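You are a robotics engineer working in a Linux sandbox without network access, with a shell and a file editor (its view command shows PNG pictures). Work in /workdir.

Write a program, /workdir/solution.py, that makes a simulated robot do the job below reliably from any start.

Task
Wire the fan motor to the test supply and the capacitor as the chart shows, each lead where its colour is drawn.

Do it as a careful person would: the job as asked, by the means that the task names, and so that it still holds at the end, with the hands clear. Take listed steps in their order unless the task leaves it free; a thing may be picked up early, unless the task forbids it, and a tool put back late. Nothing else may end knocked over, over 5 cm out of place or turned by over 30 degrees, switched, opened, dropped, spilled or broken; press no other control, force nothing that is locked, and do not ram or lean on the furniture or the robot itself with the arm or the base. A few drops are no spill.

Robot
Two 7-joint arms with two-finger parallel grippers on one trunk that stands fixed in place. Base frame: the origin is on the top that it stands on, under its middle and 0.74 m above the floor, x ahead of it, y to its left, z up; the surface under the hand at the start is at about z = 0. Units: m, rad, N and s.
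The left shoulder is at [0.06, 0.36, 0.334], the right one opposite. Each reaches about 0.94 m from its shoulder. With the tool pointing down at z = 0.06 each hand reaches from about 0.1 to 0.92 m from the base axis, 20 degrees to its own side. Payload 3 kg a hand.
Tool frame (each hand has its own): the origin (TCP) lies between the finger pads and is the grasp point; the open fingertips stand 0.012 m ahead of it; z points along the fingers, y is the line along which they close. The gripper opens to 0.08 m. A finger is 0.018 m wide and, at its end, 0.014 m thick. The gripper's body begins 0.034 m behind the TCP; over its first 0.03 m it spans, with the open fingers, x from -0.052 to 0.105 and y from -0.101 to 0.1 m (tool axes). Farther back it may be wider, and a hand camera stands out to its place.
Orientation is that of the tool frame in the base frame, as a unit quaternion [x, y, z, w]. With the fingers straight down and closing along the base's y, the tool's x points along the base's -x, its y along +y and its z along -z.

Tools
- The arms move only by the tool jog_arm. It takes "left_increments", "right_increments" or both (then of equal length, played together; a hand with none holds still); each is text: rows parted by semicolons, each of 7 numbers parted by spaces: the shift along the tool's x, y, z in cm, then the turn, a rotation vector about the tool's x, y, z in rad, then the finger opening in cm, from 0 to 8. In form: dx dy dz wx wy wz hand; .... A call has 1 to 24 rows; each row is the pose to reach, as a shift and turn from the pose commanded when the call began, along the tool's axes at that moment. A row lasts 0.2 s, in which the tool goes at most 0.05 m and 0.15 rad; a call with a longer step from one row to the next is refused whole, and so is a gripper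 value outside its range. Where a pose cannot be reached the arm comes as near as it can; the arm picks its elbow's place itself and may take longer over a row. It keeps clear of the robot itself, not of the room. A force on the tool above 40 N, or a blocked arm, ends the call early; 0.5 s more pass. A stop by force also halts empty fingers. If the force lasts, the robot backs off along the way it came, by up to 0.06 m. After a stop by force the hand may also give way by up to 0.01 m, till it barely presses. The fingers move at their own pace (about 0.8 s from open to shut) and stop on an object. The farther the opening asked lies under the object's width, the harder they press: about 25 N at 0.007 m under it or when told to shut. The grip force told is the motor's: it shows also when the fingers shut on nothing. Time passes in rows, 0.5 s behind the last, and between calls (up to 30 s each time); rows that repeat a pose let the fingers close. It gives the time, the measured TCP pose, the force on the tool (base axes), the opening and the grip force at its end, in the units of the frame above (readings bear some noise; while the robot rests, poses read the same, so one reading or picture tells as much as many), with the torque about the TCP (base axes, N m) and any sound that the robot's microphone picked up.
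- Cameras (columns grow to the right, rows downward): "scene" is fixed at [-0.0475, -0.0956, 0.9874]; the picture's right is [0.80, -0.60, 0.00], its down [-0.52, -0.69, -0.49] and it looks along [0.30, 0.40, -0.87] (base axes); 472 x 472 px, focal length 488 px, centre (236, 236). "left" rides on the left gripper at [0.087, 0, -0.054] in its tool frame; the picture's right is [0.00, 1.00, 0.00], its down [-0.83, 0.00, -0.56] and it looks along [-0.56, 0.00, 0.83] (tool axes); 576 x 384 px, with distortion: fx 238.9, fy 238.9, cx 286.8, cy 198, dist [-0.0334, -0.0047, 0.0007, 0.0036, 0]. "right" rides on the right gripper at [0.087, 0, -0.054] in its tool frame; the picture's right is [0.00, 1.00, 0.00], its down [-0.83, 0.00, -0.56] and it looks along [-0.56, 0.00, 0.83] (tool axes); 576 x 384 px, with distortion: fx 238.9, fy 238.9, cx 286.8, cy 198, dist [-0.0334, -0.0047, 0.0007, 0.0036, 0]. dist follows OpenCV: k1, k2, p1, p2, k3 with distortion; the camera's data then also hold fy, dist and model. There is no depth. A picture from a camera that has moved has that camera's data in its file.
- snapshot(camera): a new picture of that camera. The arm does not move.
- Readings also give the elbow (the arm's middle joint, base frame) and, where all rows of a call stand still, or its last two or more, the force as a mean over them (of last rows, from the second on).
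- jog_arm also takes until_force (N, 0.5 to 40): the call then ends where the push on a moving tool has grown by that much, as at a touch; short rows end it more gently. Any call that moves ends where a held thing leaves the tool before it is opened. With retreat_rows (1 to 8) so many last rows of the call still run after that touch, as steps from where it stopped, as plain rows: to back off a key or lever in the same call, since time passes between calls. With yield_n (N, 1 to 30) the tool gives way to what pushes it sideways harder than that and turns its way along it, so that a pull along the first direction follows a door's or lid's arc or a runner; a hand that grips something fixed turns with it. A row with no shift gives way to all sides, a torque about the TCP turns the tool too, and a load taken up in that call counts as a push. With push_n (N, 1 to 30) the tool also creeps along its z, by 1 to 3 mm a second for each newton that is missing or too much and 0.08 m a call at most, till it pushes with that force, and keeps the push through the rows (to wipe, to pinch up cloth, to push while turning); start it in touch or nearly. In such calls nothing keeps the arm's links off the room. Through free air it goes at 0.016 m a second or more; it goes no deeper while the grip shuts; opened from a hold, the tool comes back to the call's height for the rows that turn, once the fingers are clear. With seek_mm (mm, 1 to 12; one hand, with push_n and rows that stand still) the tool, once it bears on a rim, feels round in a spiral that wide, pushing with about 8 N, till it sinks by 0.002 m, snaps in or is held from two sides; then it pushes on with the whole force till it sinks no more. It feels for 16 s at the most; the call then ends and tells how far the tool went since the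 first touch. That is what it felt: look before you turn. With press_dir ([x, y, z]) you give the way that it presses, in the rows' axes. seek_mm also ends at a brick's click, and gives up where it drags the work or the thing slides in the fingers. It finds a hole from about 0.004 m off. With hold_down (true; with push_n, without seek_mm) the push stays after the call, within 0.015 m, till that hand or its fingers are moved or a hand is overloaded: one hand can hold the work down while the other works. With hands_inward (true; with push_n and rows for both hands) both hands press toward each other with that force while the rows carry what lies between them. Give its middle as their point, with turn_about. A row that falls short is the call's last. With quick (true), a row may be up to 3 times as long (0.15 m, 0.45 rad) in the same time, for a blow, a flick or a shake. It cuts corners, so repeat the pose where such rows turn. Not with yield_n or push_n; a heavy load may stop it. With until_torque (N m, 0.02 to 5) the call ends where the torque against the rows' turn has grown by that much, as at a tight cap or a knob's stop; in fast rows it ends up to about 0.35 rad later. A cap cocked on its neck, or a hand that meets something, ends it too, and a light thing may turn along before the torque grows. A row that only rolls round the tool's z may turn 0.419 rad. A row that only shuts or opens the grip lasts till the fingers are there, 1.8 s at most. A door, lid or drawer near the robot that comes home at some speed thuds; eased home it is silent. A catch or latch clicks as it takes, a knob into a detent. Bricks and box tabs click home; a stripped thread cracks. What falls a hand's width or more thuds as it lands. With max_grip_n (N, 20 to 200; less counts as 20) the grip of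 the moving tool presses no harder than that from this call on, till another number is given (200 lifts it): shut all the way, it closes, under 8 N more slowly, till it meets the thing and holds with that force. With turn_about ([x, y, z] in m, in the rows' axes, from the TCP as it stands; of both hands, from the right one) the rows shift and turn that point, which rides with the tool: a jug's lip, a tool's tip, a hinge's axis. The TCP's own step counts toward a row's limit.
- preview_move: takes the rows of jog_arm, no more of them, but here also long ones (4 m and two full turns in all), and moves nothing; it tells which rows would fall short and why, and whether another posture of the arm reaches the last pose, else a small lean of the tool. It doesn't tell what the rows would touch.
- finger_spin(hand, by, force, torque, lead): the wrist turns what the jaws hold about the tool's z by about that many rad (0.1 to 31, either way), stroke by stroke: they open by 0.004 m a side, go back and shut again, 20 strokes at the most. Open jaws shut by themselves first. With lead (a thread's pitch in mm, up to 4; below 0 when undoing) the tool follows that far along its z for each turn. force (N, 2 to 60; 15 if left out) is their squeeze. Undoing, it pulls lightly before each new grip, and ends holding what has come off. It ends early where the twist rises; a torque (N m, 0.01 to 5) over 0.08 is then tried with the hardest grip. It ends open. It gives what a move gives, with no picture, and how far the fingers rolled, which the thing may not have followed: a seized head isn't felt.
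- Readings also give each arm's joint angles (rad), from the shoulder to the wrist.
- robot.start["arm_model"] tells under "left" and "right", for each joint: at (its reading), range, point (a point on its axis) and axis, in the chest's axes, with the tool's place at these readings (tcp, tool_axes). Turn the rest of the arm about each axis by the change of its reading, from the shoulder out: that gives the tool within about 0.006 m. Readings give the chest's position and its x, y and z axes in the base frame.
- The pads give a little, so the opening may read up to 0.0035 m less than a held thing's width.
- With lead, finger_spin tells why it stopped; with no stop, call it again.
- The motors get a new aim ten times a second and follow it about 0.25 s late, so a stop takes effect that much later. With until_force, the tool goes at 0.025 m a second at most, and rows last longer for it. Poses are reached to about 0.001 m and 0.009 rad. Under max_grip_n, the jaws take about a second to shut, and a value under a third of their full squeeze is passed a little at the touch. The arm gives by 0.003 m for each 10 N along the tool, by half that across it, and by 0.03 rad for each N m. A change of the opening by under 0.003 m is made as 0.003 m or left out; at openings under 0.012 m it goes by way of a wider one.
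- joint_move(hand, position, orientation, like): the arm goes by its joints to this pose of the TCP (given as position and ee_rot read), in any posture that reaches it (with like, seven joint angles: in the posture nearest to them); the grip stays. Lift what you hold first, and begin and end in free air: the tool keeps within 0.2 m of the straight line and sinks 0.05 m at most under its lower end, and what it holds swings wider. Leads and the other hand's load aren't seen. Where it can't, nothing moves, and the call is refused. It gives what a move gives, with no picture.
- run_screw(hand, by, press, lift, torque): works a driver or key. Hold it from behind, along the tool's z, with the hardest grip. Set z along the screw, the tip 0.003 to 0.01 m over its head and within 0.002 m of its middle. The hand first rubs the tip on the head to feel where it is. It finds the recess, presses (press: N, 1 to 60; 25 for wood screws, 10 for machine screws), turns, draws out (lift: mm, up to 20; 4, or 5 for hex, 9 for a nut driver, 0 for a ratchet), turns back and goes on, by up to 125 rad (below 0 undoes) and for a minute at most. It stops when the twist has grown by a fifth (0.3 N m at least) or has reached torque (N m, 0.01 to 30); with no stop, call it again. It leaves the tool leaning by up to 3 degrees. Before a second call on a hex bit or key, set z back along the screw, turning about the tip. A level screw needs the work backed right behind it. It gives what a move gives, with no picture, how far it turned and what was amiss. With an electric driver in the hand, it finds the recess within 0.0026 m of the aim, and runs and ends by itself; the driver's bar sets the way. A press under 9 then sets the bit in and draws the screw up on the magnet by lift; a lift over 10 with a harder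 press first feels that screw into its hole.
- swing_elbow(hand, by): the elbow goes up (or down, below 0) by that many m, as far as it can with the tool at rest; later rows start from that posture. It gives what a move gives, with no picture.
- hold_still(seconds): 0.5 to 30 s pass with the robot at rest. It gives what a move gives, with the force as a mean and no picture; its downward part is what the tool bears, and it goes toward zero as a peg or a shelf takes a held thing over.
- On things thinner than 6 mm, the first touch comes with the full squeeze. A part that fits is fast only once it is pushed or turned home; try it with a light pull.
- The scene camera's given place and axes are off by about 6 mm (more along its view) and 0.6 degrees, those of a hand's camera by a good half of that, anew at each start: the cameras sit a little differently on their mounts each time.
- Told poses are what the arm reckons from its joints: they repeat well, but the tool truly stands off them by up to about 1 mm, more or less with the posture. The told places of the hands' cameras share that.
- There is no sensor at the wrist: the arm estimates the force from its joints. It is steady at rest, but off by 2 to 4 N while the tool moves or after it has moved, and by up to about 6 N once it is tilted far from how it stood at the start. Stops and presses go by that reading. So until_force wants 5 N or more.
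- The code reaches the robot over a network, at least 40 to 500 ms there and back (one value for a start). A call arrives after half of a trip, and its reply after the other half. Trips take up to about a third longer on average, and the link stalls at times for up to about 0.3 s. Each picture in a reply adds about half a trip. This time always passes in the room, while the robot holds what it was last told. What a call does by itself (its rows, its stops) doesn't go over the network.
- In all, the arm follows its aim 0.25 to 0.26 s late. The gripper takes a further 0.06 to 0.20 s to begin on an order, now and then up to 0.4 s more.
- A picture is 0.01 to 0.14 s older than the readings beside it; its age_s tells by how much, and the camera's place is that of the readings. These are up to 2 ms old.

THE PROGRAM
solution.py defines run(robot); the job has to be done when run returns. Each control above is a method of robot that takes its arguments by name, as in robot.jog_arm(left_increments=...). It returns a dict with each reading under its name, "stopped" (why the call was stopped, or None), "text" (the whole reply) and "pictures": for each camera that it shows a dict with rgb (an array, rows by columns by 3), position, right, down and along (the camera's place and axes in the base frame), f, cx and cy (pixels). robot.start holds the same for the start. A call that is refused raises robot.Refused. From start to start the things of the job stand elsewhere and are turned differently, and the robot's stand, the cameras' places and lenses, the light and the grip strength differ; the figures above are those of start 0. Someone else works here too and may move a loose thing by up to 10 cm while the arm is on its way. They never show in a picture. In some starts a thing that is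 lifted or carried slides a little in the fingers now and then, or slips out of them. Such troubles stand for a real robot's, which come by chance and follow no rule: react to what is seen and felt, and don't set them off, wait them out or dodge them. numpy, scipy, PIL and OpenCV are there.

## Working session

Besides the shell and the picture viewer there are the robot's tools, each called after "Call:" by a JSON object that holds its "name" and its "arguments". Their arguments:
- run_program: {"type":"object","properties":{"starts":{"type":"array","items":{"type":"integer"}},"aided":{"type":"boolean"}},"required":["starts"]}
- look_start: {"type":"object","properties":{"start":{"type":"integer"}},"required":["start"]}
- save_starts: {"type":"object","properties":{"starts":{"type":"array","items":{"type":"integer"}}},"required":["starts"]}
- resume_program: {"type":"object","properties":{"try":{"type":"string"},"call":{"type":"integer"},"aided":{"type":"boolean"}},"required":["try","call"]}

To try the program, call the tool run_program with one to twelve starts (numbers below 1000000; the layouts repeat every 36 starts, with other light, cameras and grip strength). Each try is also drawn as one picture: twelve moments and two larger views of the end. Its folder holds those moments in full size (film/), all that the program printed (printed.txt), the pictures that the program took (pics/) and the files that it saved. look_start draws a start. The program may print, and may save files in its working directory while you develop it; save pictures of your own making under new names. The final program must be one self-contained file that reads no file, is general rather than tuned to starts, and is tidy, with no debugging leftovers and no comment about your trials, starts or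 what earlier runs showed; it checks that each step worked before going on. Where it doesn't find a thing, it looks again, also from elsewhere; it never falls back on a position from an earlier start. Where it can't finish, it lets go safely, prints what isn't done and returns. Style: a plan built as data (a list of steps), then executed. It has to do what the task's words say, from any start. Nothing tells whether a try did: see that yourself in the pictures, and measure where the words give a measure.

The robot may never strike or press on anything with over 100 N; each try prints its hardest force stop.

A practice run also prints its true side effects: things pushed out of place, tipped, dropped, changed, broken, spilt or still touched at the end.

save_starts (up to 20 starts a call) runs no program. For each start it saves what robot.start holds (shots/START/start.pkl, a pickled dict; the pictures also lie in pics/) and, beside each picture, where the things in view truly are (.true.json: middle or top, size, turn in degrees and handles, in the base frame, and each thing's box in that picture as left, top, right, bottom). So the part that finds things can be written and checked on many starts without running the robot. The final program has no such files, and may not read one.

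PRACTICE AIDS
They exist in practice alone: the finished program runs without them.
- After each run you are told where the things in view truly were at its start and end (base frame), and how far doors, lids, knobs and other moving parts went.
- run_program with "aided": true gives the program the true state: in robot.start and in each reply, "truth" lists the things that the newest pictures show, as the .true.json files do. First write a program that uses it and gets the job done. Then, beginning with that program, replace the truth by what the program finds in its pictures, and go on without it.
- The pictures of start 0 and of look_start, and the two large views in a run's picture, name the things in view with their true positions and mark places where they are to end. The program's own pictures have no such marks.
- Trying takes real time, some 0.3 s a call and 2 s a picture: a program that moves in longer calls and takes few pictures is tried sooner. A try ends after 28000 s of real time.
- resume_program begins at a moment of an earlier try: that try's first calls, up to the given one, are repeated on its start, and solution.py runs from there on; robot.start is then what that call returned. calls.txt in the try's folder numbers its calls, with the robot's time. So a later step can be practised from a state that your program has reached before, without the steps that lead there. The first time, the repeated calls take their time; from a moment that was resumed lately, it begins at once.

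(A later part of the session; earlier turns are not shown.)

```bash
cd /workdir && cat src/core.py src/motion.py
```

```text
from collections import namedtuple
from contextlib import contextmanager, suppress
from itertools import islice, product

import cv2
import numpy as np
from scipy import ndimage
from scipy.linalg import block_diag
from scipy.optimize import least_squares
from scipy.sparse.csgraph import dijkstra
from scipy.spatial.transform import Rotation

PI = np.pi
EX, EY, EZ = np.eye(3)
DOWN = np.diag([-1.0, 1.0, -1.0])
HANDS = ("left", "right")


class Trouble(Exception):
    """A step did not work out."""


class Stuck(Exception):
    """It is not safe to go on."""


# ---------------------------------------------------------------- geometry

def turn(axis, angle):
    """Rotation matrices about base axis 0, 1 or 2."""
    angle = np.asarray(angle, float)
    i, j = (axis + 1) % 3, (axis + 2) % 3
    out = np.zeros(angle.shape + (3, 3))
    out[..., axis, axis] = 1
    out[..., i, i] = out[..., j, j] = np.cos(angle)
    out[..., j, i] = np.sin(angle)
    out[..., i, j] = -np.sin(angle)
    return out


def unit(v):
    return v / np.linalg.norm(v, axis=-1, keepdims=True)


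def norm(v):
    return np.linalg.norm(v, axis=-1)


def heading(angle):
    return np.array([np.cos(angle), np.sin(angle), 0.0])


def wrap(angle):
    return (angle + PI) % (2 * PI) - PI


def tool_axes(yaw, pitch=0.0, roll=0.0):
    """The tool's axes with the camera looking along yaw; pitch leans the fingers that way."""
    return turn(2, yaw) @ turn(0, roll) @ turn(1, -pitch) @ DOWN


def angle_between(a, b):
    return np.arccos(np.clip((np.einsum("...ij,...ij", a, b) - 1) / 2, -1, 1))


def grid(*spans):
    return np.stack(np.meshgrid(*spans, indexing="ij"), -1).reshape(-1, len(spans))


def between(first, second, share):
    """The pose that lies a share of the way from one (position, axes) to another."""
    spin = Rotation.from_matrix(first[1].T @ second[1]).as_rotvec()
    return first[0] + (second[0] - first[0]) * share, first[1] @ Rotation.from_rotvec(spin * share).as_matrix()


def shifted(pose, shift):
    return pose[0] + shift, pose[1]


def withdrawn(pose, distance):
    return shifted(pose, -distance * pose[1][:, 2])


class Box:
    """An obstacle given by two corners in its own frame; with round_about, the cylinder about that axis within them."""

    def __init__(self, low, high, origin=(0, 0, 0), axes=np.eye(3), round_about=None):
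        low, high = np.array(low, float), np.array(high, float)
        self.axes, self.round_about = axes, round_about
        self.middle = np.asarray(origin) + axes @ (low + high) / 2
        self.half = (high - low) / 2

    def distance(self, points):
        local = np.abs((points - self.middle) @ self.axes)
        d = local - self.half
        if self.round_about is not None:
            k = self.round_about
            d = np.stack([d[..., k], np.hypot(local[..., k - 1], local[..., k - 2]) - self.half[k - 1]], -1)
        out = np.maximum(d, 0)
        return np.sqrt(np.einsum("...i,...i", out, out)) + np.minimum(d.max(-1), 0)

    def hides(self, eye, points):
        rays = (points - eye) @ self.axes + 1e-9
        hits = (np.array([-self.half, self.half])[:, None] - (eye - self.middle) @ self.axes) / rays
        return np.maximum(hits.min(0).max(1), 0) < np.minimum(hits.max(0).min(1), 1)


# ---------------------------------------------------------------- the arms

# Link lengths (a, d, alpha) of the right arm; the left one is its mirror image.
LINKS = [(0, 0, 0), (0, 0, -PI / 2), (0, 0.316, PI / 2), (0.0825, 0, PI / 2),
         (-0.0825, 0.384, -PI / 2), (0, 0, PI / 2), (0.088, 0, PI / 2)]
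SIGNS = np.array([1, 1, 1, -1, 1, -1, 1.0])
OFFSETS = np.array([0, 0, 0, 0, 0, PI, PI / 4])
WRIST_TO_TCP = 0.207
FLANGE = turn(2, 3 * PI / 4)

# Balls (link, x, y, z, radius) that fill the arm; link 0 is the foot, link 8 the tool, its fingers last.
BALLS = np.array(
    [(0, 0.006, 0.0065, z, 0.0735) for z in np.linspace(-0.31, -0.19, 6)]
    + [(0, -0.09, 0.035, -0.3, 0.065), (0, -0.09, -0.035, -0.3, 0.065), (0, -0.06, 0, -0.264, 0.065),
       (1, 0, 0, -0.17, 0.06), (1, 0, 0, -0.12, 0.06), (1, 0, -0.04, -0.06, 0.055),
       (1, 0, -0.03, 0, 0.06), (1, 0, -0.075, 0, 0.056),
       (2, 0, 0, 0.03, 0.06), (2, 0, 0, 0.075, 0.056), (2, 0, -0.06, 0.04, 0.055),
       (2, 0, -0.12, 0, 0.06), (2, 0, -0.17, 0, 0.06),
       (3, 0, 0, -0.1, 0.06), (3, 0, 0, -0.06, 0.055), (3, 0.04, 0.03, -0.03, 0.05),
       (3, 0.08, 0.06, 0, 0.055), (3, 0.08, 0.02, 0, 0.055),
       (4, 0, 0, 0.02, 0.055), (4, 0, 0, 0.06, 0.055), (4, -0.04, 0.04, 0.03, 0.05),
       (4, -0.08, 0.06, 0, 0.055), (4, -0.08, 0.095, 0, 0.06),
       (5, 0, 0, -0.22, 0.06), (5, 0, 0.05, -0.18, 0.045), (5, 0, 0.08, -0.14, 0.033),
       (5, 0, 0.085, -0.11, 0.033), (5, 0, 0.09, -0.08, 0.033), (5, 0, 0.095, -0.05, 0.033),
       (5, 0, 0.03, 0, 0.05), (5, 0, 0.082, 0, 0.05),
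       (6, 0, 0, 0, 0.048), (6, 0.04, 0, 0, 0.045), (6, 0.088, 0.048, 0, 0.045),
       (6, 0.088, 0.02, 0, 0.047), (6, 0.088, -0.015, 0, 0.047),
       (7, 0, 0, 0.07, 0.047), (7, 0.035, 0.035, 0.08, 0.028), (7, 0.05, 0.05, 0.083, 0.022)]
    + [(8, 0, y, -0.056, 0.021) for y in (-0.078, -0.05, 0.05, 0.078)]
    + [(8, x, y, -0.04, 0.005) for x in (-0.014, 0.014) for y in (-0.05, -0.025, 0, 0.025, 0.05)]
    + [(8, x, y, -0.04, 0.005) for x in (-0.011, 0.011) for y in (-0.091, 0.091)]
    + [(8, x, y, -0.06, 0.009) for x in (-0.011, 0.011) for y in (-0.091, 0.091)]
    + [(8, x, y, -0.1, 0.009) for x in (-0.0135, 0.0135) for y in (-0.088, 0.088)]
    + [(8, 0, y, -0.082, 0.026) for y in (-0.075, -0.04, 0.04, 0.075)]
    + [(8, 0, 0, -0.078, 0.031), (8, 0.055, 0, -0.076, 0.01), (8, 0.092, 0, -0.062, 0.013)]
    + [(8, x, y, z, 0.004) for x, z in ((0.095, -0.053), (0.083, -0.061), (0.104, -0.068)) for y in (-0.01, 0.01)]
    + [(8, x, y, z, 0.003) for x, z in ((-0.033, -0.047), (-0.049, -0.047), (-0.049, -0.079)) for y in (-0.015, 0.015)]
    + [(8, 0, s * y, z, r) for y, z, r in ((0.007, 0.003, 0.009), (0.012, -0.012, 0.01), (0.014, -0.026, 0.011))
       for s in (-1, 1)])
BALL_LINK = BALLS[:, 0].astype(int)
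RADII = BALLS[:, 4]
FINGER = np.arange(len(BALLS)) >= len(BALLS) - 6
TOOL = BALL_LINK == 8
INNER, OUTER = (BALL_LINK > 0) & (BALL_LINK < 5 + (BALLS[:, 3] < -0.06)), BALL_LINK >= 5
# For the balls of one arm that can meet, the distance at which they touch.
TOUCH = np.array([[ra + rb if a <= 2 or b - a >= 3 else -1 for b, rb in zip(BALL_LINK[OUTER], RADII[OUTER])]
                  for a, ra in zip(BALL_LINK[INNER], RADII[INNER])])


def ball_places(opening):
    local = BALLS[:, 1:4].copy()
    local[FINGER, 1] += np.sign(local[FINGER, 1]) * opening / 2
    return local


def gaps(a, b):
    """Distances between two sets of points, for many postures at once."""
    square = (a * a).sum(-1)[..., None] + (b * b).sum(-1)[..., None, :] - 2 * a @ np.swapaxes(b, -1, -2)
    return np.sqrt(np.maximum(square, 0))


class Arm:
    """Kinematics of one arm."""

    def __init__(self, hand, start):
        model = start["arm_model"][hand]
        self.mirror = np.array([1, -1 if hand == "left" else 1, 1.0])
        self.shoulder = np.array(start["chest position"]) + model["point"][1]
        self.range = np.array(model["range"])

    def frames(self, q):
        q = np.atleast_2d(q) * SIGNS + OFFSETS
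        axes, points = [np.broadcast_to(np.eye(3), (len(q), 3, 3))], [np.zeros((len(q), 3))]
        for i, (a, d, alpha) in enumerate(LINKS):
            r = axes[-1] @ turn(0, alpha)
            points.append(points[-1] + r[:, :, 0] * a + r[:, :, 2] * d)
            axes.append(r @ turn(2, q[:, i]))
        points.append(points[-1] + axes[-1][:, :, 2] * WRIST_TO_TCP)
        axes.append(axes[-1] @ FLANGE * self.mirror)
        return self.shoulder + np.stack(points, 1) * self.mirror, np.stack(axes, 1) * self.mirror[:, None]

    def pose(self, q):
        points, axes = self.frames(q)
        return (points[0, -1], axes[0, -1]) if np.ndim(q) == 1 else (points[:, -1], axes[:, -1])

    def balls(self, q, opening):
        points, axes = self.frames(q)
        return points[:, BALL_LINK] + (axes[:, BALL_LINK] @ ball_places(opening)[:, :, None])[..., 0]

    def slack(self, q):
        """How far the joints are from their stops."""
        return np.minimum(q - self.range[:, 0], self.range[:, 1] - q).min(-1)

    def postures(self, position, axes, count=90):
        """The joint angles that reach a pose, sampled along the last joint."""
        axes = self.mirror[:, None] * axes * self.mirror
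        t7 = np.linspace(self.range[6, 0] + 0.05, self.range[6, 1] - 0.05, count) + OFFSETS[6]
        r6 = axes @ FLANGE.T @ turn(2, -t7) @ turn(0, -PI / 2)
        home = axes[:, 2] * WRIST_TO_TCP + LINKS[6][0] * r6[:, :, 0] - (position - self.shoulder) * self.mirror
        upper, lower, crank = LINKS[2][1], LINKS[4][1], LINKS[3][0]
        l1, l2 = np.hypot(upper, crank), np.hypot(lower, crank)
        u = np.einsum("nji,nj->ni", r6, home)
        with np.errstate(invalid="ignore"):
            t4 = (np.arccos((l1 ** 2 + l2 ** 2 - norm(home) ** 2) / (2 * l1 * l2))
                  + np.arctan2(upper, crank) + np.arctan2(lower, crank) - 2 * PI)
            side = np.sign(crank - crank * np.cos(t4) - upper * np.sin(t4))
            rise = np.arcsin((crank * np.sin(t4) - upper * np.cos(t4) - lower) / np.hypot(u[:, 0], u[:, 1]))
        found = []
        for t6 in (rise, PI - rise):
            t6 = (t6 - np.arctan2(u[:, 1], u[:, 0]) + 1.2) % (2 * PI) - 1.2
            r56 = turn(0, PI / 2) @ turn(2, t6)
            v = np.einsum("nij,nj->ni", r56, u)
            t5 = np.arctan2(-v[:, 1] * side, v[:, 0] * side)
            r3 = r6 @ np.swapaxes(turn(0, PI / 2) @ turn(2, t4) @ turn(0, -PI / 2) @ turn(2, t5) @ r56, 1, 2)
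            for s in (1, -1):
                found.append(np.stack([np.arctan2(s * r3[:, 1, 2], s * r3[:, 0, 2]),
                                       s * np.arccos(np.clip(r3[:, 2, 2], -1, 1)),
                                       np.arctan2(s * r3[:, 2, 1], -s * r3[:, 2, 0]), t4, t5, t6, t7], 1))
        q = (np.vstack(found) - OFFSETS) * SIGNS
        return q[self.slack(q) > 0]

    def follow(self, q, position, axes):
        """Moves postures by the shortest way to a pose near by; tells which of them get there."""
        for step in range(5):
            points, frames = self.frames(q)
            miss = np.c_[position - points[:, -1],
                         0.2 * Rotation.from_matrix(axes @ np.swapaxes(frames[:, -1], 1, 2)).as_rotvec()]
            hinges = frames[:, 1:8, :, 2] * SIGNS[:, None] * self.mirror[1]
            jacobian = np.concatenate([np.cross(hinges, points[:, -1:] - points[:, 1:8]), 0.2 * hinges], -1)
            if step < 4:
                square = np.swapaxes(jacobian, 1, 2) @ jacobian + 1e-5 * np.eye(6)
                q = q + np.clip((jacobian @ np.linalg.solve(square, miss[..., None]))[..., 0], -0.2, 0.2)
        return q, norm(miss) < 0.001


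# ---------------------------------------------------------------- moving

POLE = Box((-0.022, -0.022, 0), (0.022, 0.022, 1.0), round_about=2)
POLE_BASE = [Box((-0.057, -0.057, 0), (0.057, 0.057, 0.085), round_about=2), Box((-0.13, -0.034, 0.075), (0.086, 0.034, 0.115))]
KEEP_OFF = 0.021  # the gap that the controller keeps between parts of the robot
PARKED = {"left": np.array([0, -0.3, -1.0, 1.9, 0, 1.5, 0]), "right": np.array([0.0, -0.45, 0, 1.9, 0, 1.5, 0])}
CABLE_LAYER = 0.075  # empty hands travel above the cables
BARRED, TOUCHING = 100.0, 3.5
PART = 8


def other(hand):
    return HANDS[hand == "left"]


class Body:
    """The robot: its readings, its room to move, and its motions. One arm works while the other is parked."""

    def __init__(self, robot):
        self.robot = robot
        self.state = robot.start
        self.arms = {hand: Arm(hand, robot.start) for hand in HANDS}
        self.opening = {hand: self.width(hand) for hand in HANDS}
        self.resting = {hand: self.arms[hand].balls(self.joints(hand), 0.08)[0] for hand in HANDS}
        self.furniture, self.clutter = [], []
        self.random = np.random.default_rng(1)
        self.knocks, self.wary, self.snapped = 0, False, False

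    def heed(self, reply):
        """Takes in the robot's reply to a move. After a knock the arm feels its way, and after a few it stops for good."""
        self.state = reply
        self.snapped |= "snap" in reply["text"]
        if "passed its limit" in (reply["stopped"] or ""):
            print("DBG KNOCK", reply["stopped"][:90], reply["left_position"], reply["right_position"])
            self.knocks, self.wary = self.knocks + 1, True
            if self.knocks > 4:
                raise Stuck("the arm keeps running into something")

    def joints(self, hand):
        return np.array(self.state[hand + "_joint angles"])

    def pose(self, hand):
        return np.array(self.state[hand + "_position"]), Rotation.from_quat(self.state[hand + "_ee_rot"]).as_matrix()

    def width(self, hand):
        return self.state[hand + "_gripper_width"]

    def room(self, points, floor=0.0):
        """How far points are from the bench and what stands on it."""
        return np.min([points[..., 2] - floor] + [box.distance(points) for box in POLE_BASE + self.furniture + self.clutter], 0)

    def tool_clearance(self, poses, opening):
        """For each pose of a hand: the gap to the robot's feet and pole beyond what must be kept, and to the room."""
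        points = np.array([position + ball_places(opening)[TOOL] @ axes.T for position, axes in poses])
        feet = np.vstack([balls[BALL_LINK == 0] for balls in self.resting.values()])
        own = np.minimum((gaps(points, feet) - np.tile(RADII[BALL_LINK == 0], 2)).min(2), POLE.distance(points))
        return (own - RADII[TOOL]).min(1) - KEEP_OFF, (self.room(points, -0.02 * FINGER[TOOL]) - RADII[TOOL]).min(1)

    def clearance(self, hand, q, opening):
        """The same two gaps for postures of an arm, ball by ball."""
        balls = self.arms[hand].balls(q, opening)
        bulky, foot, moving, far = RADII > 0.011, BALL_LINK == 0, BALL_LINK > 1, BALL_LINK > 3
        still, sizes = np.vstack([self.resting[other(hand)][bulky], balls[0, foot]]), np.r_[RADII[bulky], RADII[foot]]
        own, room = np.ones((2,) + balls.shape[:2])
        own[:, moving] = POLE.distance(balls[:, moving]) - RADII[moving]
        own[:, far] = np.minimum(own[:, far], (gaps(balls[:, far], still) - sizes).min(2) - RADII[far])
        own[:, OUTER] = np.minimum(own[:, OUTER], (gaps(balls[:, INNER], balls[:, OUTER]) - TOUCH).min(1))
        room[:, moving] = self.room(balls[:, moving]) - RADII[moving]
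        return own - KEEP_OFF, room

    def strain(self, hand, q):
        """A cost for how near the arm's links come to stops and obstacles."""
        own, room = (gap[:, ~TOOL].min(1) for gap in self.clearance(hand, q, 0.02))
        slack = self.arms[hand].slack(q)
        cost = 4 * np.exp(-own.clip(0) / 0.015) + 2 * np.exp(-room.clip(0) / 0.015) + 3 * np.exp(-slack.clip(0) / 0.1)
        return cost + BARRED * ((own < 0) | (room < 0.005) | (slack < 0.04))

    def postures(self, hand, pose, count=14):
        """Some easy and unlike postures for a pose."""
        q = self.arms[hand].postures(*pose, 64)
        if not len(q):
            return q
        cost, chosen = self.strain(hand, q), []
        for i in np.argsort(cost):
            if cost[i] < BARRED and len(chosen) < count and all(norm(q[i] - q[j]) > 0.45 for j in chosen):
                chosen.append(i)
        return q[chosen]

    def track(self, hand, q, poses):
        """The paths of postures as the tool passes through the poses, and which of them are lost on the way."""
        paths, lost = [], np.zeros(len(q), bool)
        for pose in poses:
            last = q
            q, there = self.arms[hand].follow(q, *pose)
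            lost |= ~there | (np.abs(q - last).max(1) > 0.6)
            paths.append(q)
        return np.stack(paths, 1), lost

    def crowding(self, hand, paths, free, leeway):
        """How hard paths press on their bounds, from 0 to TOUCHING and beyond; the tool counts at its free poses only."""
        arm, q = self.arms[hand], paths.reshape(-1, 7)
        counted = np.resize(free, len(q))[:, None]
        spaces = [np.where(counted | ~TOOL, gap, 1) for gap in self.clearance(hand, q, 0.013)]
        spaces += [np.where(counted, leeway(*arm.pose(q)), 1), 0.1 * (q - arm.range[:, 0]), 0.1 * (arm.range[:, 1] - q)]
        return np.logaddexp(0, TOUCHING - np.hstack(spaces) / 0.004).reshape(paths.shape[:-1] + (-1,))

    def thread(self, hand, poses):
        """A rough path of postures through poses; it passes over those that are out of reach."""
        layers = {i: self.arms[hand].postures(*pose, 72) for i, pose in enumerate(poses) if i % 2 or i in (0, len(poses) - 1)}
        paths, totals, passed = None, None, []
        for i, q in layers.items():
            if not len(q):
                continue
            costs = 2 * np.minimum(self.strain(hand, q), 15)
            if passed:
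                sums = totals + 40 * gaps(q, paths[:, -1]) ** 2 / (i - passed[-1])
                paths, totals = np.concatenate([paths[sums.argmin(1)], q[:, None]], 1), sums.min(1) + costs
            else:
                paths, totals = q[:, None], costs
            passed.append(i)
        return np.array([np.interp(np.arange(len(poses)), passed, joint) for joint in paths[totals.argmin()].T]).T

    def ease(self, hand, poses, free, leeway):
        """A path of postures that keeps off its bounds, and strictly to the poses that are not free; and its cost."""
        arm, path = self.arms[hand], self.thread(hand, poses)
        places, frames = (np.array(part) for part in zip(*poses))
        weights = np.repeat(np.where(free[:, None], [30, 3], [1500, 300]), 3, 1)
        nodes = np.eye(len(path))
        steps = np.diff(nodes, axis=0)
        smooth = np.kron(40 * steps.T @ steps, np.eye(7))
        legs = np.flatnonzero(free[1:] | free[:-1])
        blend = np.vstack([nodes] + [nodes[some] + share * steps[some] for some, share in ((legs, 0.5), (legs[-1:], 0.8))])
        spread, between_nodes = np.kron(blend, np.eye(7)), len(blend) - len(path)
        best = (np.inf, path, BARRED)
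        for count in range(24):
            path[~free] = arm.follow(path[~free], places[~free], frames[~free])[0]
            paths = blend @ path + 1e-5 * np.eye(8, 7, -1)[:, None]
            position, axes = arm.pose(paths[:, :len(path)].reshape(-1, 7))
            spin = Rotation.from_matrix(axes @ np.tile(frames, (8, 1, 1)).swapaxes(1, 2)).as_rotvec()
            astray = np.c_[position - np.tile(places, (8, 1)), spin].reshape(8, -1, 6) * weights
            misses = np.concatenate([np.pad(astray, ((0, 0), (0, between_nodes), (0, 0))),
                                     self.crowding(hand, paths, np.r_[free, [True] * between_nodes], leeway)], -1)
            total = (misses[0] ** 2).sum() + path.ravel() @ smooth @ path.ravel()
            if total < best[0]:
                gain, worst = best[0] - total, np.abs(misses[0]).max()
                best = (total, path, worst + total / 50 + 8 * max(worst - 3, 0) + BARRED * (worst > TOUCHING or np.abs(steps @ path).max() > 0.5))
                if gain < 0.01 * total:
                    break
            slopes = np.moveaxis(misses[1:] - misses[0], 0, 1) / 1e-5
            curve = spread.T @ block_diag(*slopes @ slopes.swapaxes(1, 2)) @ spread + smooth + (1 + count) * np.eye(path.size)
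            step = np.linalg.solve(curve, spread.T @ (slopes @ misses[0, ..., None]).ravel() + smooth @ path.ravel())
            path = path - step.reshape(-1, 7) * min(1, 0.3 / np.abs(step).max())
        return best[1:]

    def find_path(self, hand, begin, goal, tries):
        """Joint-space waypoints for an empty hand between two postures, or None."""
        arm, ends = self.arms[hand], np.array([begin, goal])
        wanted = np.array([[0.016], [0.02], [CABLE_LAYER], [0.012]])

        def margins(q):
            heights = (arm.balls(q, self.width(hand))[..., 2] - RADII)[:, OUTER]
            return np.array([gap.min(1) for gap in (*self.clearance(hand, q, self.width(hand)), heights)] + [0.1 * arm.slack(q)])

        def free(q):
            away = np.abs(q[:, None] - ends).max(2) * 0.04 - 0.003
            return (margins(q) > np.minimum((at_ends[:, None] + away).min(2), wanted)).all(0)

        def passable(a, b):
            q = np.linspace(a, b, int(np.abs(b - a).max() / 0.04) + 2)
            points = arm.pose(q)[0]
            line = np.linspace(points[0], points[-1], len(q))
            return norm(points - line).max() < 0.12 and points[:, 2].min() > line[:, 2].min() - 0.04 and free(q).all()

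        def grow(tree, target):
            """Extends a tree toward a posture, as far as the way is free."""
            nodes, parents = tree
            i = int(np.argmin(norm(np.array(nodes) - target)))
            step = (target - nodes[i]) * min(1, 0.4 / (norm(target - nodes[i]) + 1e-9))
            q = nodes[i] + np.linspace(0, 1, 8)[1:, None] * step
            count = np.cumprod(free(q)).sum()
            if count > 1:
                nodes.append(q[count - 1])
                parents.append(i)
            return count

        def branch(nodes, parents):
            chain = [len(nodes) - 1]
            while chain[-1]:
                chain.append(parents[chain[-1]])
            return [nodes[i] for i in chain]

        at_ends = margins(ends)
        if passable(begin, goal):
            return [goal]
        trees = [([begin], [0]), ([goal], [0])]
        for tree, end in zip(trees, ends):
            for q in self.track(hand, end[None], [shifted(arm.pose(end), 0.03 * i * EZ) for i in (1, 2, 3)])[0][0]:
                grow(tree, q)
        for n in range(tries):
            first, second = trees[::1 if n % 2 else -1]
            if n % 4 < 2:
                target = begin + (goal - begin) * self.random.random() + self.random.normal(size=7) * (0.25 + n / tries)
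            else:
                target = first[0][int(len(first[0]) * self.random.random() ** 0.5)] + self.random.normal(size=7) * 0.25
            if grow(first, np.clip(target, arm.range[:, 0] + 0.06, arm.range[:, 1] - 0.06)) > 1:
                while grow(second, first[0][-1]) == 7:
                    if norm(second[0][-1] - first[0][-1]) < 1e-6:
                        return self.shorten(branch(*trees[0])[::-1] + branch(*trees[1])[1:], passable)[1:]
        return None

    def shorten(self, path, passable):
        for _ in range(100):
            if len(path) < 3:
                break
            i = self.random.integers(1, len(path) - 1)
            if passable(path[i - 1], path[i + 1]):
                del path[i]
                continue
            moved = path[i] + ((path[i - 1] + path[i + 1]) / 2 - path[i]) * self.random.random(7)
            if passable(path[i - 1], moved) and passable(moved, path[i + 1]):
                path[i] = moved
        return path

    def swing(self, hand, q):
        """Goes by the joints to a posture; tells whether the robot took the order."""
        position, axes = self.arms[hand].pose(q)
        try:
            self.heed(self.robot.joint_move(hand=hand, position=position.tolist(), like=q.tolist(),
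                                            orientation=Rotation.from_matrix(axes).as_quat().tolist()))
        except self.robot.Refused as why:
            print("DBG refused", hand, q.round(2).tolist(), self.joints(hand).round(2).tolist(), np.min(self.clearance(hand, q, 0.013), 2).round(3).ravel().tolist(), why)
            return False
        if np.abs(self.joints(hand) - q).max() > 0.35: print("DBG swing off", hand, (self.joints(hand) - q).round(2))
        if self.state["stopped"]:
            raise Trouble(f"the {hand} arm was stopped: {self.state['stopped']}")
        return True

    def travel(self, hand, goal):
        """Goes round the obstacles to a posture. A leg that the robot refuses is gone in short steps."""
        for _ in range(3):
            begin = self.joints(hand)
            path = self.find_path(hand, begin, goal, 200)
            if path is None:
                legs = [self.find_path(hand, *ends, 700) for ends in ((begin, PARKED[hand]), (PARKED[hand], goal))]
                if None in legs:
                    break
                path = legs[0] + legs[1]
            for q in path:
                begin = self.joints(hand)
                if self.wary or not self.swing(hand, q):
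                    self.sweep(hand, np.linspace(begin, q, int(norm(q - begin) / 0.15) + 2)[1:], 20)
                if np.abs(self.joints(hand) - q).max() > 0.4:
                    break
            else:
                self.wary = False
                return
        print("DBG noway", hand, self.joints(hand).round(3).tolist(), goal.round(3).tolist(), self.width(hand))
        raise Trouble(f"the {hand} arm found no way")

    def sweep(self, hand, path, force):
        """Takes the tool gently along a path of postures; the arm is set right before it drifts far from them."""
        while len(path):
            poses = [self.arms[hand].pose(q) for q in path[:PART]]
            drift = np.abs(self.track(hand, self.joints(hand)[None], poses)[0][0] - path[:PART]).max(1)
            count = max(1, np.cumprod(drift < 0.22).sum())
            there = self.glide(hand, *poses[:count], until_force=force)
            reached, path = path[count - 1], path[count:]
            print("DBG sweep", there, count, drift[count - 1].round(2), (self.joints(hand) - reached).round(2), self.pose(hand)[0].round(3), self.state["stopped"])
            if self.state["stopped"] and "robot's body" not in self.state["stopped"]:
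                raise Trouble(f"the {hand} hand was held up on its way")
            if not there or np.abs(self.joints(hand) - reached).max() > 0.13:
                self.swing(hand, reached)

    def park(self, hand):
        if norm(self.pose(hand)[0] - self.arms[hand].pose(PARKED[hand])[0]) > 0.02:
            self.travel(hand, PARKED[hand])
        self.resting[hand] = self.arms[hand].balls(self.joints(hand), 0.08)[0]

    @contextmanager
    def alone(self, hand):
        """For planning: takes the other arm as parked."""
        idle = other(hand)
        kept, self.resting[idle] = self.resting[idle], self.arms[idle].balls(PARKED[idle], 0.08)[0]
        yield
        self.resting[idle] = kept

    def go(self, hand, goal):
        """Takes an empty hand to a posture, with the other one out of the way."""
        self.park(other(hand))
        self.travel(hand, goal)

    def effort(self, hand, q):
        return norm((q - self.joints(hand)) * [1, 1, 1, 1, 0.7, 0.7, 0.5])

    def rows(self, hand, poses):
        here, axes = self.pose(hand)
        rows = [np.r_[(p - here) @ axes * 100, Rotation.from_matrix(axes.T @ r).as_rotvec(), self.opening[hand] * 100]
                for p, r in poses]
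        return {hand + "_increments": "; ".join(" ".join(f"{value:.4f}" for value in row) for row in rows)}

    def jog(self, hand, poses, **options):
        """Plays poses, given in the base frame, as the rows of one call."""
        try:
            self.heed(self.robot.jog_arm(**self.rows(hand, poses), **options))
        except self.robot.Refused as why:
            raise Trouble(f"a move of the {hand} hand was refused: {why}") from why
        return self.state

    def glide(self, hand, *poses, step=0.02, until_force=15):
        """Moves the tool in straight lines through poses, until it is held up; tells whether it got there."""
        rows = []
        for first, second in zip((self.pose(hand),) + poses, poses):
            count = int(max(norm(second[0] - first[0]), angle_between(second[1], first[1]) / 6) / step) + 1
            rows += [between(first, second, (i + 1) / count) for i in range(count)]
        for i in range(0, len(rows), 24):
            if self.jog(hand, rows[i:i + 24], until_force=until_force)["stopped"]:
                break
        return norm(self.pose(hand)[0] - poses[-1][0]) < 0.0025 and angle_between(self.pose(hand)[1], poses[-1][1]) < 0.04

    def grip(self, hand, opening):
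        self.opening[hand] = opening
        self.jog(hand, [self.pose(hand)])
```

```bash
cd /workdir && cat src/plan.py
```

```text
# ---------------------------------------------------------------- planning

# A way to hold a lead: with the camera over the cable (flip 0) or over the pin (flip 1), the fingers leaning toward the
# pin by pitch, so far back from the plug's front, their tips reaching so far below its axis. A hold on the cable has a
# site: its spot (x, y, yaw) in the plug's frame.
Hold = namedtuple("Hold", "flip pitch back dip site", defaults=[None])
# A way to take or set a plug: the tool's poses on the way in, the fingers' opening, postures for the first pose, their
# costs, and the frames that the plug is to pass before.
Way = namedtuple("Way", "hand hold plug poses opening postures costs via", defaults=[()])
# A way to take a plug, a way to set it, and the postures from above the plug to before its goal.
Route = namedtuple("Route", "take put path cost")

PLUG_HOLDS = [Hold(flip, np.radians(pitch), back, 0.004)
              for flip, pitches in ((0, (0, 5, 10, 18, 25, 31)), (1, (0, 6, 11, 20, 35)))
              for pitch in pitches for back in (0.003, 0.012, 0.016, 0.02, 0.024)]
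MOVE_HOLDS = [Hold(flip, np.radians(pitch), back, 0.004)
              for flip, pitches in ((0, (-40, -20, 0, 20)), (1, (-15, 0, 20, 40))) for pitch in pitches for back in (0.012, 0.022)]
CABLE_HOLDS = [Hold(flip, np.radians(pitch), 0.0, 0.0058) for flip in (0, 1) for pitch in (0, 15, -15)]
ROLLS = np.radians([0] + [side * roll for roll in (10, 15, 20, 25, 30, 40, 46) for side in (-1, 1)])
SKEWS = (0.0, -0.55, 0.55)
WIDE, OPEN, AJAR = 0.034, 0.026, 0.018
HOVER, LOW, HANGING = 0.06, 0.035, 0.43
# What a plug passes on its way to a socket: x and y from that socket's panel, height, and yaw in degrees.
# A lead's first plug is lifted till the lead hangs free; it comes down to the motor so that the lead is laid out behind it.
FROM_RIGHT = ((-0.045, -0.52, HANGING, 90), (-0.045, -0.45, 0.33, 90), (-0.04, -0.35, 0.19, 75), (-0.025, -0.27, 0.1, 15),
              (-0.025, -0.19, 0.08, 0))
FROM_LEFT = ((-0.04, 0.37, HANGING, -60), (-0.025, 0.16, 0.11, 0))
# The second plug first feeds the slack in between the capacitor and the motor, where it is off the left arm's foot.
FEEDING = ((-0.12, -0.055, 0.035, 260), (-0.09, 0, 0.06, 270), (-0.05, 0.03, 0.07, 315))
# Where the panels stand close to that foot, a plug passes it high up, and there is no room to feed the slack.
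OVER_FOOT = FROM_RIGHT[:2] + ((-0.01, -0.33, 0.24, 60), (0.05, -0.19, 0.2, 0), (-0.025, -0.06, 0.14, 0))
BESIDE_FOOT = ((-0.06, -0.07, 0.06, 315),)
TO_SUPPLY = ((-0.03, 0.09, 0.08, 0),)
# Beside which panel a lead is put aside: where it is lifted to, and where its plug is laid.
ASIDE = {CAPACITOR: ((0.09, -0.25, HANGING, 60), (0.22, -0.11, HALF, 60)), SUPPLY: ((0.09, 0.22, HANGING, -60), (0.23, 0.14, HALF, -60))}
LANES = grid(np.arange(-0.08, 0.6, 0.02), np.arange(-0.14, 1.0, 0.02), [0.0])
STAGES = grid(np.arange(0.02, 0.45, 0.025), np.arange(-0.04, 0.92, 0.025), np.arange(-4, 5) * PI / 6)
STAGE_OUTLINE = np.array([(PIN, 0), (-BODY / 2, 0), (-BODY - BOOT, 0), (-0.08, 0)])


def grasp(frame, hold):
    """The tool's pose that holds a plug."""
    origin, axes = frame
    if hold.site:
        origin, axes = origin + axes @ [*hold.site[:2], 0], axes @ turn(2, hold.site[2])
    rise = 0.012 * np.cos(hold.pitch) + 0.009 * abs(np.sin(hold.pitch)) - hold.dip
    return (origin + axes @ [-hold.back - rise * np.tan(hold.pitch), 0, rise],
            axes @ turn(1, -hold.pitch) @ DOWN @ turn(2, PI * hold.flip))


def held_frame(pose, hold):
    """The frame of a plug that the tool holds."""
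    position, axes = grasp((np.zeros(3), np.eye(3)), hold)
    return pose[0] - pose[1] @ axes.T @ position, pose[1] @ axes.T


def overhang(hold):
    """How much farther back a plug has to be gripped, once it is half way in, if it was taken at its very front."""
    return 0.01 * (hold.back < 0.01)


def tightness(own, room):
    """A cost for small gaps between the tool and the robot or the room."""
    return 2 * np.exp(-own.clip(0) / 0.008) + 2 * np.exp(-room.clip(0) / 0.004) + BARRED * ((own < 0) | (room < 0.0005))


class Planner:
    """Finds routes for the plugs. It shuns the tool's poses at which something has gone wrong."""

    def __init__(self, body, bench):
        self.body, self.bench = body, bench
        self.failures = []
        self.lanes = None

    def doubt(self, pose):
        return sum(8 * np.exp(-(norm(pose[0] - position) / 0.025) ** 2 - (angle_between(pose[1], axes) / 0.3) ** 2)
                   for position, axes in self.failures)

    def way(self, hand, hold, plug, poses, opening, cost):
        body = self.body
        with body.alone(hand):
            q = body.postures(hand, poses[0])
            if not len(q):
                return []
            paths, lost = body.track(hand, q, [between(a, b, share) for a, b in zip(poses, poses[1:]) for share in (0, 0.5, 1)])
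            costs = body.strain(hand, paths.reshape(-1, 7)).reshape(len(q), -1).max(1) + BARRED * lost
        costs += cost + (hand == "right") + self.doubt(poses[-1])
        return [Way(hand, hold, plug, poses, opening, q[costs < BARRED], costs[costs < BARRED])] if costs.min() < BARRED else []

    def station(self, panel, x, y, z, yaw):
        return np.r_[self.bench.panels[panel] + (x, y), z], turn(2, np.radians(yaw))

    def approach(self, socket):
        """The frames that a plug is to pass on its way to a socket."""
        panel, partner = PANEL_OF[socket], self.bench.partner(socket)
        cramped = self.bench.panels[MOTOR, 0] - self.body.arms["left"].shoulder[0] < 0.175
        from_right, to_capacitor = (OVER_FOOT, BESIDE_FOOT) if cramped else (FROM_RIGHT, FEEDING)
        stations = {SUPPLY: TO_SUPPLY, CAPACITOR: to_capacitor, MOTOR: FROM_LEFT if PANEL_OF[partner] == SUPPLY else from_right}[panel]
        if panel == MOTOR and partner in self.bench.seated:
            stations = stations[-1:]
        return [self.station(panel, *station) for station in stations]

    def ways_to_socket(self, socket):
        """The best ways to push a plug into a socket, a few for each kind of hold."""
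        self.bench.set_clutter()
        options, paths = list(product(PLUG_HOLDS, ROLLS, (0.004, 0.011))), []
        for hold, roll, gap in options:
            seat = self.bench.mouth(socket), turn(0, roll)
            before = shifted(grasp(seat, hold), -(PIN + gap) * EX)
            paths.append([shifted(before, 0.035 * EZ), before, shifted(grasp(seat, hold), -overhang(hold) * EX)])
        passed = [pose for gate, before, home in paths for pose in (gate, before, shifted(home, 0.002 * EX))]
        costs = tightness(*self.body.tool_clearance(passed, AJAR)).reshape(-1, 3).max(1)
        costs += [abs(roll) ** 2 + 0.8 * (gap < 0.005) + 30 * abs(hold.back - 0.016) + 600 * overhang(hold) for hold, roll, gap in options]
        ways, tried = [], set()
        for i in np.argsort(costs)[:(costs < BARRED).sum()]:
            hold, roll, _ = options[i]
            for hand in HANDS:
                if (hand, hold[:2], roll) not in tried and sum((way.hand, way.hold[:2]) == (hand, hold[:2]) for way in ways) < 2:
                    tried.add((hand, hold[:2], roll))
                    ways += [way._replace(via=self.approach(socket)) for way in self.way(hand, hold, None, paths[i], AJAR, costs[i])]
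        return ways

    def snag(self, plug, pose, opening):
        """A cost for cables that lie where the fingers come down."""
        across = pose[1][:2, 1]
        cost = 0
        for lead in self.bench.loose:
            along, aside = np.abs((lead.cable[:, :2] - pose[0][:2]) @ [[-across[1], across[0]], across]).T
            cost += 3 * ((along < 0.015) & (aside < opening / 2 + 0.016) & (aside >= 0.008 * (lead.colour == plug.colour))).any()
        return cost

    def ways_to_plug(self, plug, grips, skews=(0.0,)):
        """The ways to take a plug off the bench, or to lay it there, with the given pairs of hand and hold.
        Fingers that come down askew turn the plug as they shut."""
        ways = []
        for (hand, hold), skew in product(grips, skews):
            pose = grasp(lying(plug.spot), hold._replace(back=0, site=(-hold.back, 0, skew)) if skew else hold)
            opening = WIDE if skew else OPEN
            starts = (shifted(pose, HOVER * EZ), withdrawn(pose, HOVER))
            own, room = self.body.tool_clearance([between(start, pose, share) for start in starts for share in (0, 0.5, 1)], opening)
            costs = tightness(own - 0.003, room - 0.002).reshape(2, 3).max(1) + (0, 0.3) + 4 * abs(skew) + self.snag(plug, pose, opening)
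            if costs.min() < BARRED:
                ways += self.way(hand, hold, plug, [starts[costs.argmin()], pose], opening, costs.min())
        return ways

    def ways_to_move(self, plug):
        """The ways to take a plug that is only to be laid elsewhere: by its body, or by the cable near it."""
        self.bench.set_clutter(plug)
        ways = self.ways_to_plug(plug, [(hand, hold) for hand in HANDS for hold in MOVE_HOLDS], SKEWS)
        self.bench.set_clutter()
        sites = 0
        for count, spot in list(enumerate(plug.cable))[1:-1:2]:
            site = (*(spot - plug.spot)[:2] @ turn(2, plug.spot[2])[:2, :2], spot[2] - plug.spot[2])
            found = self.ways_to_plug(plug, [(hand, hold._replace(site=site)) for hand in HANDS for hold in CABLE_HOLDS])
            ways += [way._replace(costs=way.costs + 2.5 + 0.4 * count + 2 * abs(way.hold.pitch)) for way in found]
            sites += bool(found)
            if sites == 3:
                break
        return sorted(ways, key=lambda way: way.costs.min())

    def leeway(self, plug, hold):
        """The gaps that a carried plug must keep: to the room, to the air over the motor's panel, and the slack in its lead."""
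        origin, axes = held_frame((np.zeros(3), np.eye(3)), hold)
        ends = np.array([origin + axes[:, 0] * x for x in (PIN, 0, -BODY - BOOT)])
        anchor = self.bench.anchor(plug.colour)
        wall = Box((0, -0.085, 0), (0.1, 0.085, 0.2), np.r_[self.bench.panels[MOTOR], 0])

        def spare(positions, frames):
            points = positions[:, None] + ends @ np.swapaxes(frames, 1, 2)
            slack = TETHER + 0.05 - norm(points[:, 2] - (points[:, 2] if anchor is None else anchor))
            return np.c_[np.minimum(self.body.room(points), wall.distance(points)), slack]
        return spare

    def lane(self, begin, end):
        """Points on the bench between two places that lead round the panels' front, so that a cable stays free."""
        if self.lanes is None:
            supply, motor, capacitor = np.c_[self.bench.panels, np.zeros(3)]
            blocks = [Box((0, -0.055, -1), (1, 0.055, 1), panel) for panel in (supply, capacitor)]
            blocks += [Box((0, -0.085, -1), (1, 0.1, 1), motor), Box((-1, -0.06, -1), (0.09, 0.06, 1)),
                       Box((-1, -0.09, -1), (0.09, 0.09, 1), self.body.arms["left"].shoulder)]
            toll = 1 + 8 * np.exp(-np.min([block.distance(LANES) for block in blocks], 0) / 0.02)
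            lengths = gaps(LANES, LANES)
            self.lanes = lengths * (lengths < 0.046) * (toll + toll[:, None])
        first, last = gaps(np.array([begin, end]), LANES).argmin(1)
        previous, nodes = dijkstra(self.lanes, indices=last, return_predecessors=True)[1], [first]
        while nodes[-1] != last:
            nodes.append(previous[nodes[-1]])
        points = np.vstack([begin, LANES[nodes[1:-1]], end]) * [1, 1, 0]
        points[1:-1] = (points[:-2] + 2 * points[1:-1] + points[2:]) / 4
        return points

    def carrying(self, begin, via, end, hold):
        """The tool's poses as it carries a plug from one pose to another: along a lane, and on through the given frames."""
        first, second, *rest = [held_frame(begin, hold), *via, held_frame(end, hold)]
        points = self.lane(first[0], second[0])
        lengths = np.r_[0, np.cumsum(norm(np.diff(points, axis=0)) + 1e-6)]
        frames = [first]
        for point, share in zip(points[1:-1], lengths[1:] / lengths[-1]):
            origin, axes = between(first, second, share)
            frames.append((point + max(origin[2], LOW) * EZ, axes))
        frames += [second] + rest
        effort = np.cumsum([0] + [norm(b[0] - a[0]) / 0.03 + angle_between(a[1], b[1]) / 0.2 for a, b in zip(frames, frames[1:])])
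        marks = np.interp(np.linspace(0, effort[-1], int(effort[-1]) + 3), effort, np.linspace(0, len(frames) - 1.000001, len(frames)))
        return [grasp(between(*frames[int(mark):int(mark) + 2], mark % 1), hold) for mark in marks]

    def join(self, take, put):
        """The route by a way to take a plug and a way to set it."""
        body, hand = self.body, take.hand
        self.bench.set_clutter(take.plug)
        carried = self.carrying(between(*take.poses, 0.55), put.via, between(*put.poses[:2], 0.55 if put.plug else 0.2), take.hold)
        poses = take.poses + carried + put.poses[1:] + put.poses[:1]
        free = np.pad(np.ones(len(carried) - 2, bool), (3, len(put.poses) + 1))
        with body.alone(hand):
            path, cost = body.ease(hand, poses, free, self.leeway(take.plug, take.hold))
        path = np.vstack([path[0], path[2:2 + len(carried)]])
        print("DBG   route", take.plug.colour, take.plug.spot.round(3), hand, take.hold.flip, round(np.degrees(take.hold.pitch)), take.hold.back, take.hold.site and np.round(take.hold.site, 2), "cost", round(take.costs.min(), 1), round(put.costs.min(), 1), round(cost, 1), len(path))
        return Route(take, put, path, cost + take.costs.min() + put.costs.min() + 0.1 * body.effort(hand, path[0]))

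    def route(self, takes, puts, count=10):
        """The best route by some ways to take a plug and some to set it, or None."""
        pairs = [(take, put) for take in takes for put in puts if take[:2] == put[:2]]
        costs = np.array([(take.costs[:, None] + put.costs + 0.7 * norm(take.postures[:, None] - put.postures)).min()
                          for take, put in pairs])
        best = None
        for _ in range(min(count, len(pairs))):
            take, put = pairs[costs.argmin()]
            if best and costs.min() > best.cost - 1:
                break
            costs[costs.argmin()] = np.inf
            route = self.join(take, put)
            alike = [way.hand == take.hand and angle_between(way.poses[1][1], take.poses[1][1]) < 0.3 for way, _ in pairs]
            costs += np.multiply(alike, 0.7 if route.cost < BARRED else 2)
            if route.cost < (best.cost if best else BARRED):
                best = route
        return best

    def route_to_socket(self, plug, puts):
        self.bench.set_clutter(plug)
        return self.route(self.ways_to_plug(plug, {put[:2] for put in puts}, SKEWS), puts)

    def stages(self, plug, puts):
        """Open spots to which a plug can be moved and from which it can be taken to its socket, the nearest first."""
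        body, bench = self.body, self.bench
        bench.set_clutter(plug)
        facing = np.arctan2(*puts[0].via[0][1][1::-1, 0])
        spots, anchor = STAGES + [0, 0, facing], bench.anchor(plug.colour)
        outline = place(spots, STAGE_OUTLINE)
        strewn = np.vstack([np.zeros((1, 3))] + [np.vstack([lead.cable, middle_of(lead.spot)]) for lead in bench.loose
                                                 if lead.colour != plug.colour])
        free = np.min([body.room(outline, -1.0).min(1), gaps(outline[..., :2], strewn[:, :2])[:, :3].min((1, 2)),
                       norm(outline - body.arms["left"].shoulder * [1, 1, 0]).min(1) - 0.12, outline[..., 0].min(1) + 0.03], 0)
        shift, spin = norm(spots[:, :2] - plug.spot[:2]), np.abs(STAGES[:, 2] - wrap(plug.spot[2] - facing))
        costs = 12 * shift + (0.8 if anchor is None else 2) * spin + 0.3 * np.abs(STAGES[:, 2]) + 5 * np.exp(-free.clip(0) / 0.025)
        costs += 0.5 * len(self.failures) * body.random.random(len(spots)) + BARRED * ((shift < 0.03) | (spin > 3))
        if anchor is not None:
            costs += BARRED * (np.abs(norm(outline[:, 2] - anchor) - 0.2) > TETHER - 0.2)
        tried, holds = [], {put.hold for put in puts}
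        for spot in spots[np.argsort(costs)[:min((costs < BARRED).sum(), 1500)]]:
            if any(norm(spot[:2] - old[:2]) < 0.06 and abs(wrap(spot[2] - old[2])) < 0.6 for old in tried):
                continue
            bench.set_clutter(plug)
            own, room = body.tool_clearance([grasp(lying(spot), hold) for hold in holds], 2 * OPEN)
            if np.minimum(own - 0.02, room - 0.01).max() > 0:
                tried.append(spot)
                yield plug._replace(spot=spot, cable=plug.cable[:0])

    def route_to_stage(self, plug, puts):
        """A route that lays a plug where it can be taken for one of the ways to its socket."""
        takes = self.ways_to_move(plug)[:14]
        for stage in islice(self.stages(plug, puts), 12 if takes else 0):
            lays = self.ways_to_plug(stage, {take[:2] for take in takes})
            if lays and self.route(self.ways_to_plug(stage, {put[:2] for put in puts}), puts, 2):
                route = self.route(takes, lays, 3)
                if route:
                    return route
        return None

    def route_aside(self, plug, panel):
        """A route that takes a whole lead out of the way."""
        takes = self.ways_to_move(plug)[:20]
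        lifted, (x, y, _, yaw) = ASIDE[panel]
        spot = np.r_[self.bench.panels[panel] + (x, y), np.radians(yaw)]
        lays = self.ways_to_plug(plug._replace(spot=spot, cable=plug.cable[:0]), {take[:2] for take in takes})
        return self.route(takes, [lay._replace(via=[self.station(panel, *lifted)]) for lay in lays])
```

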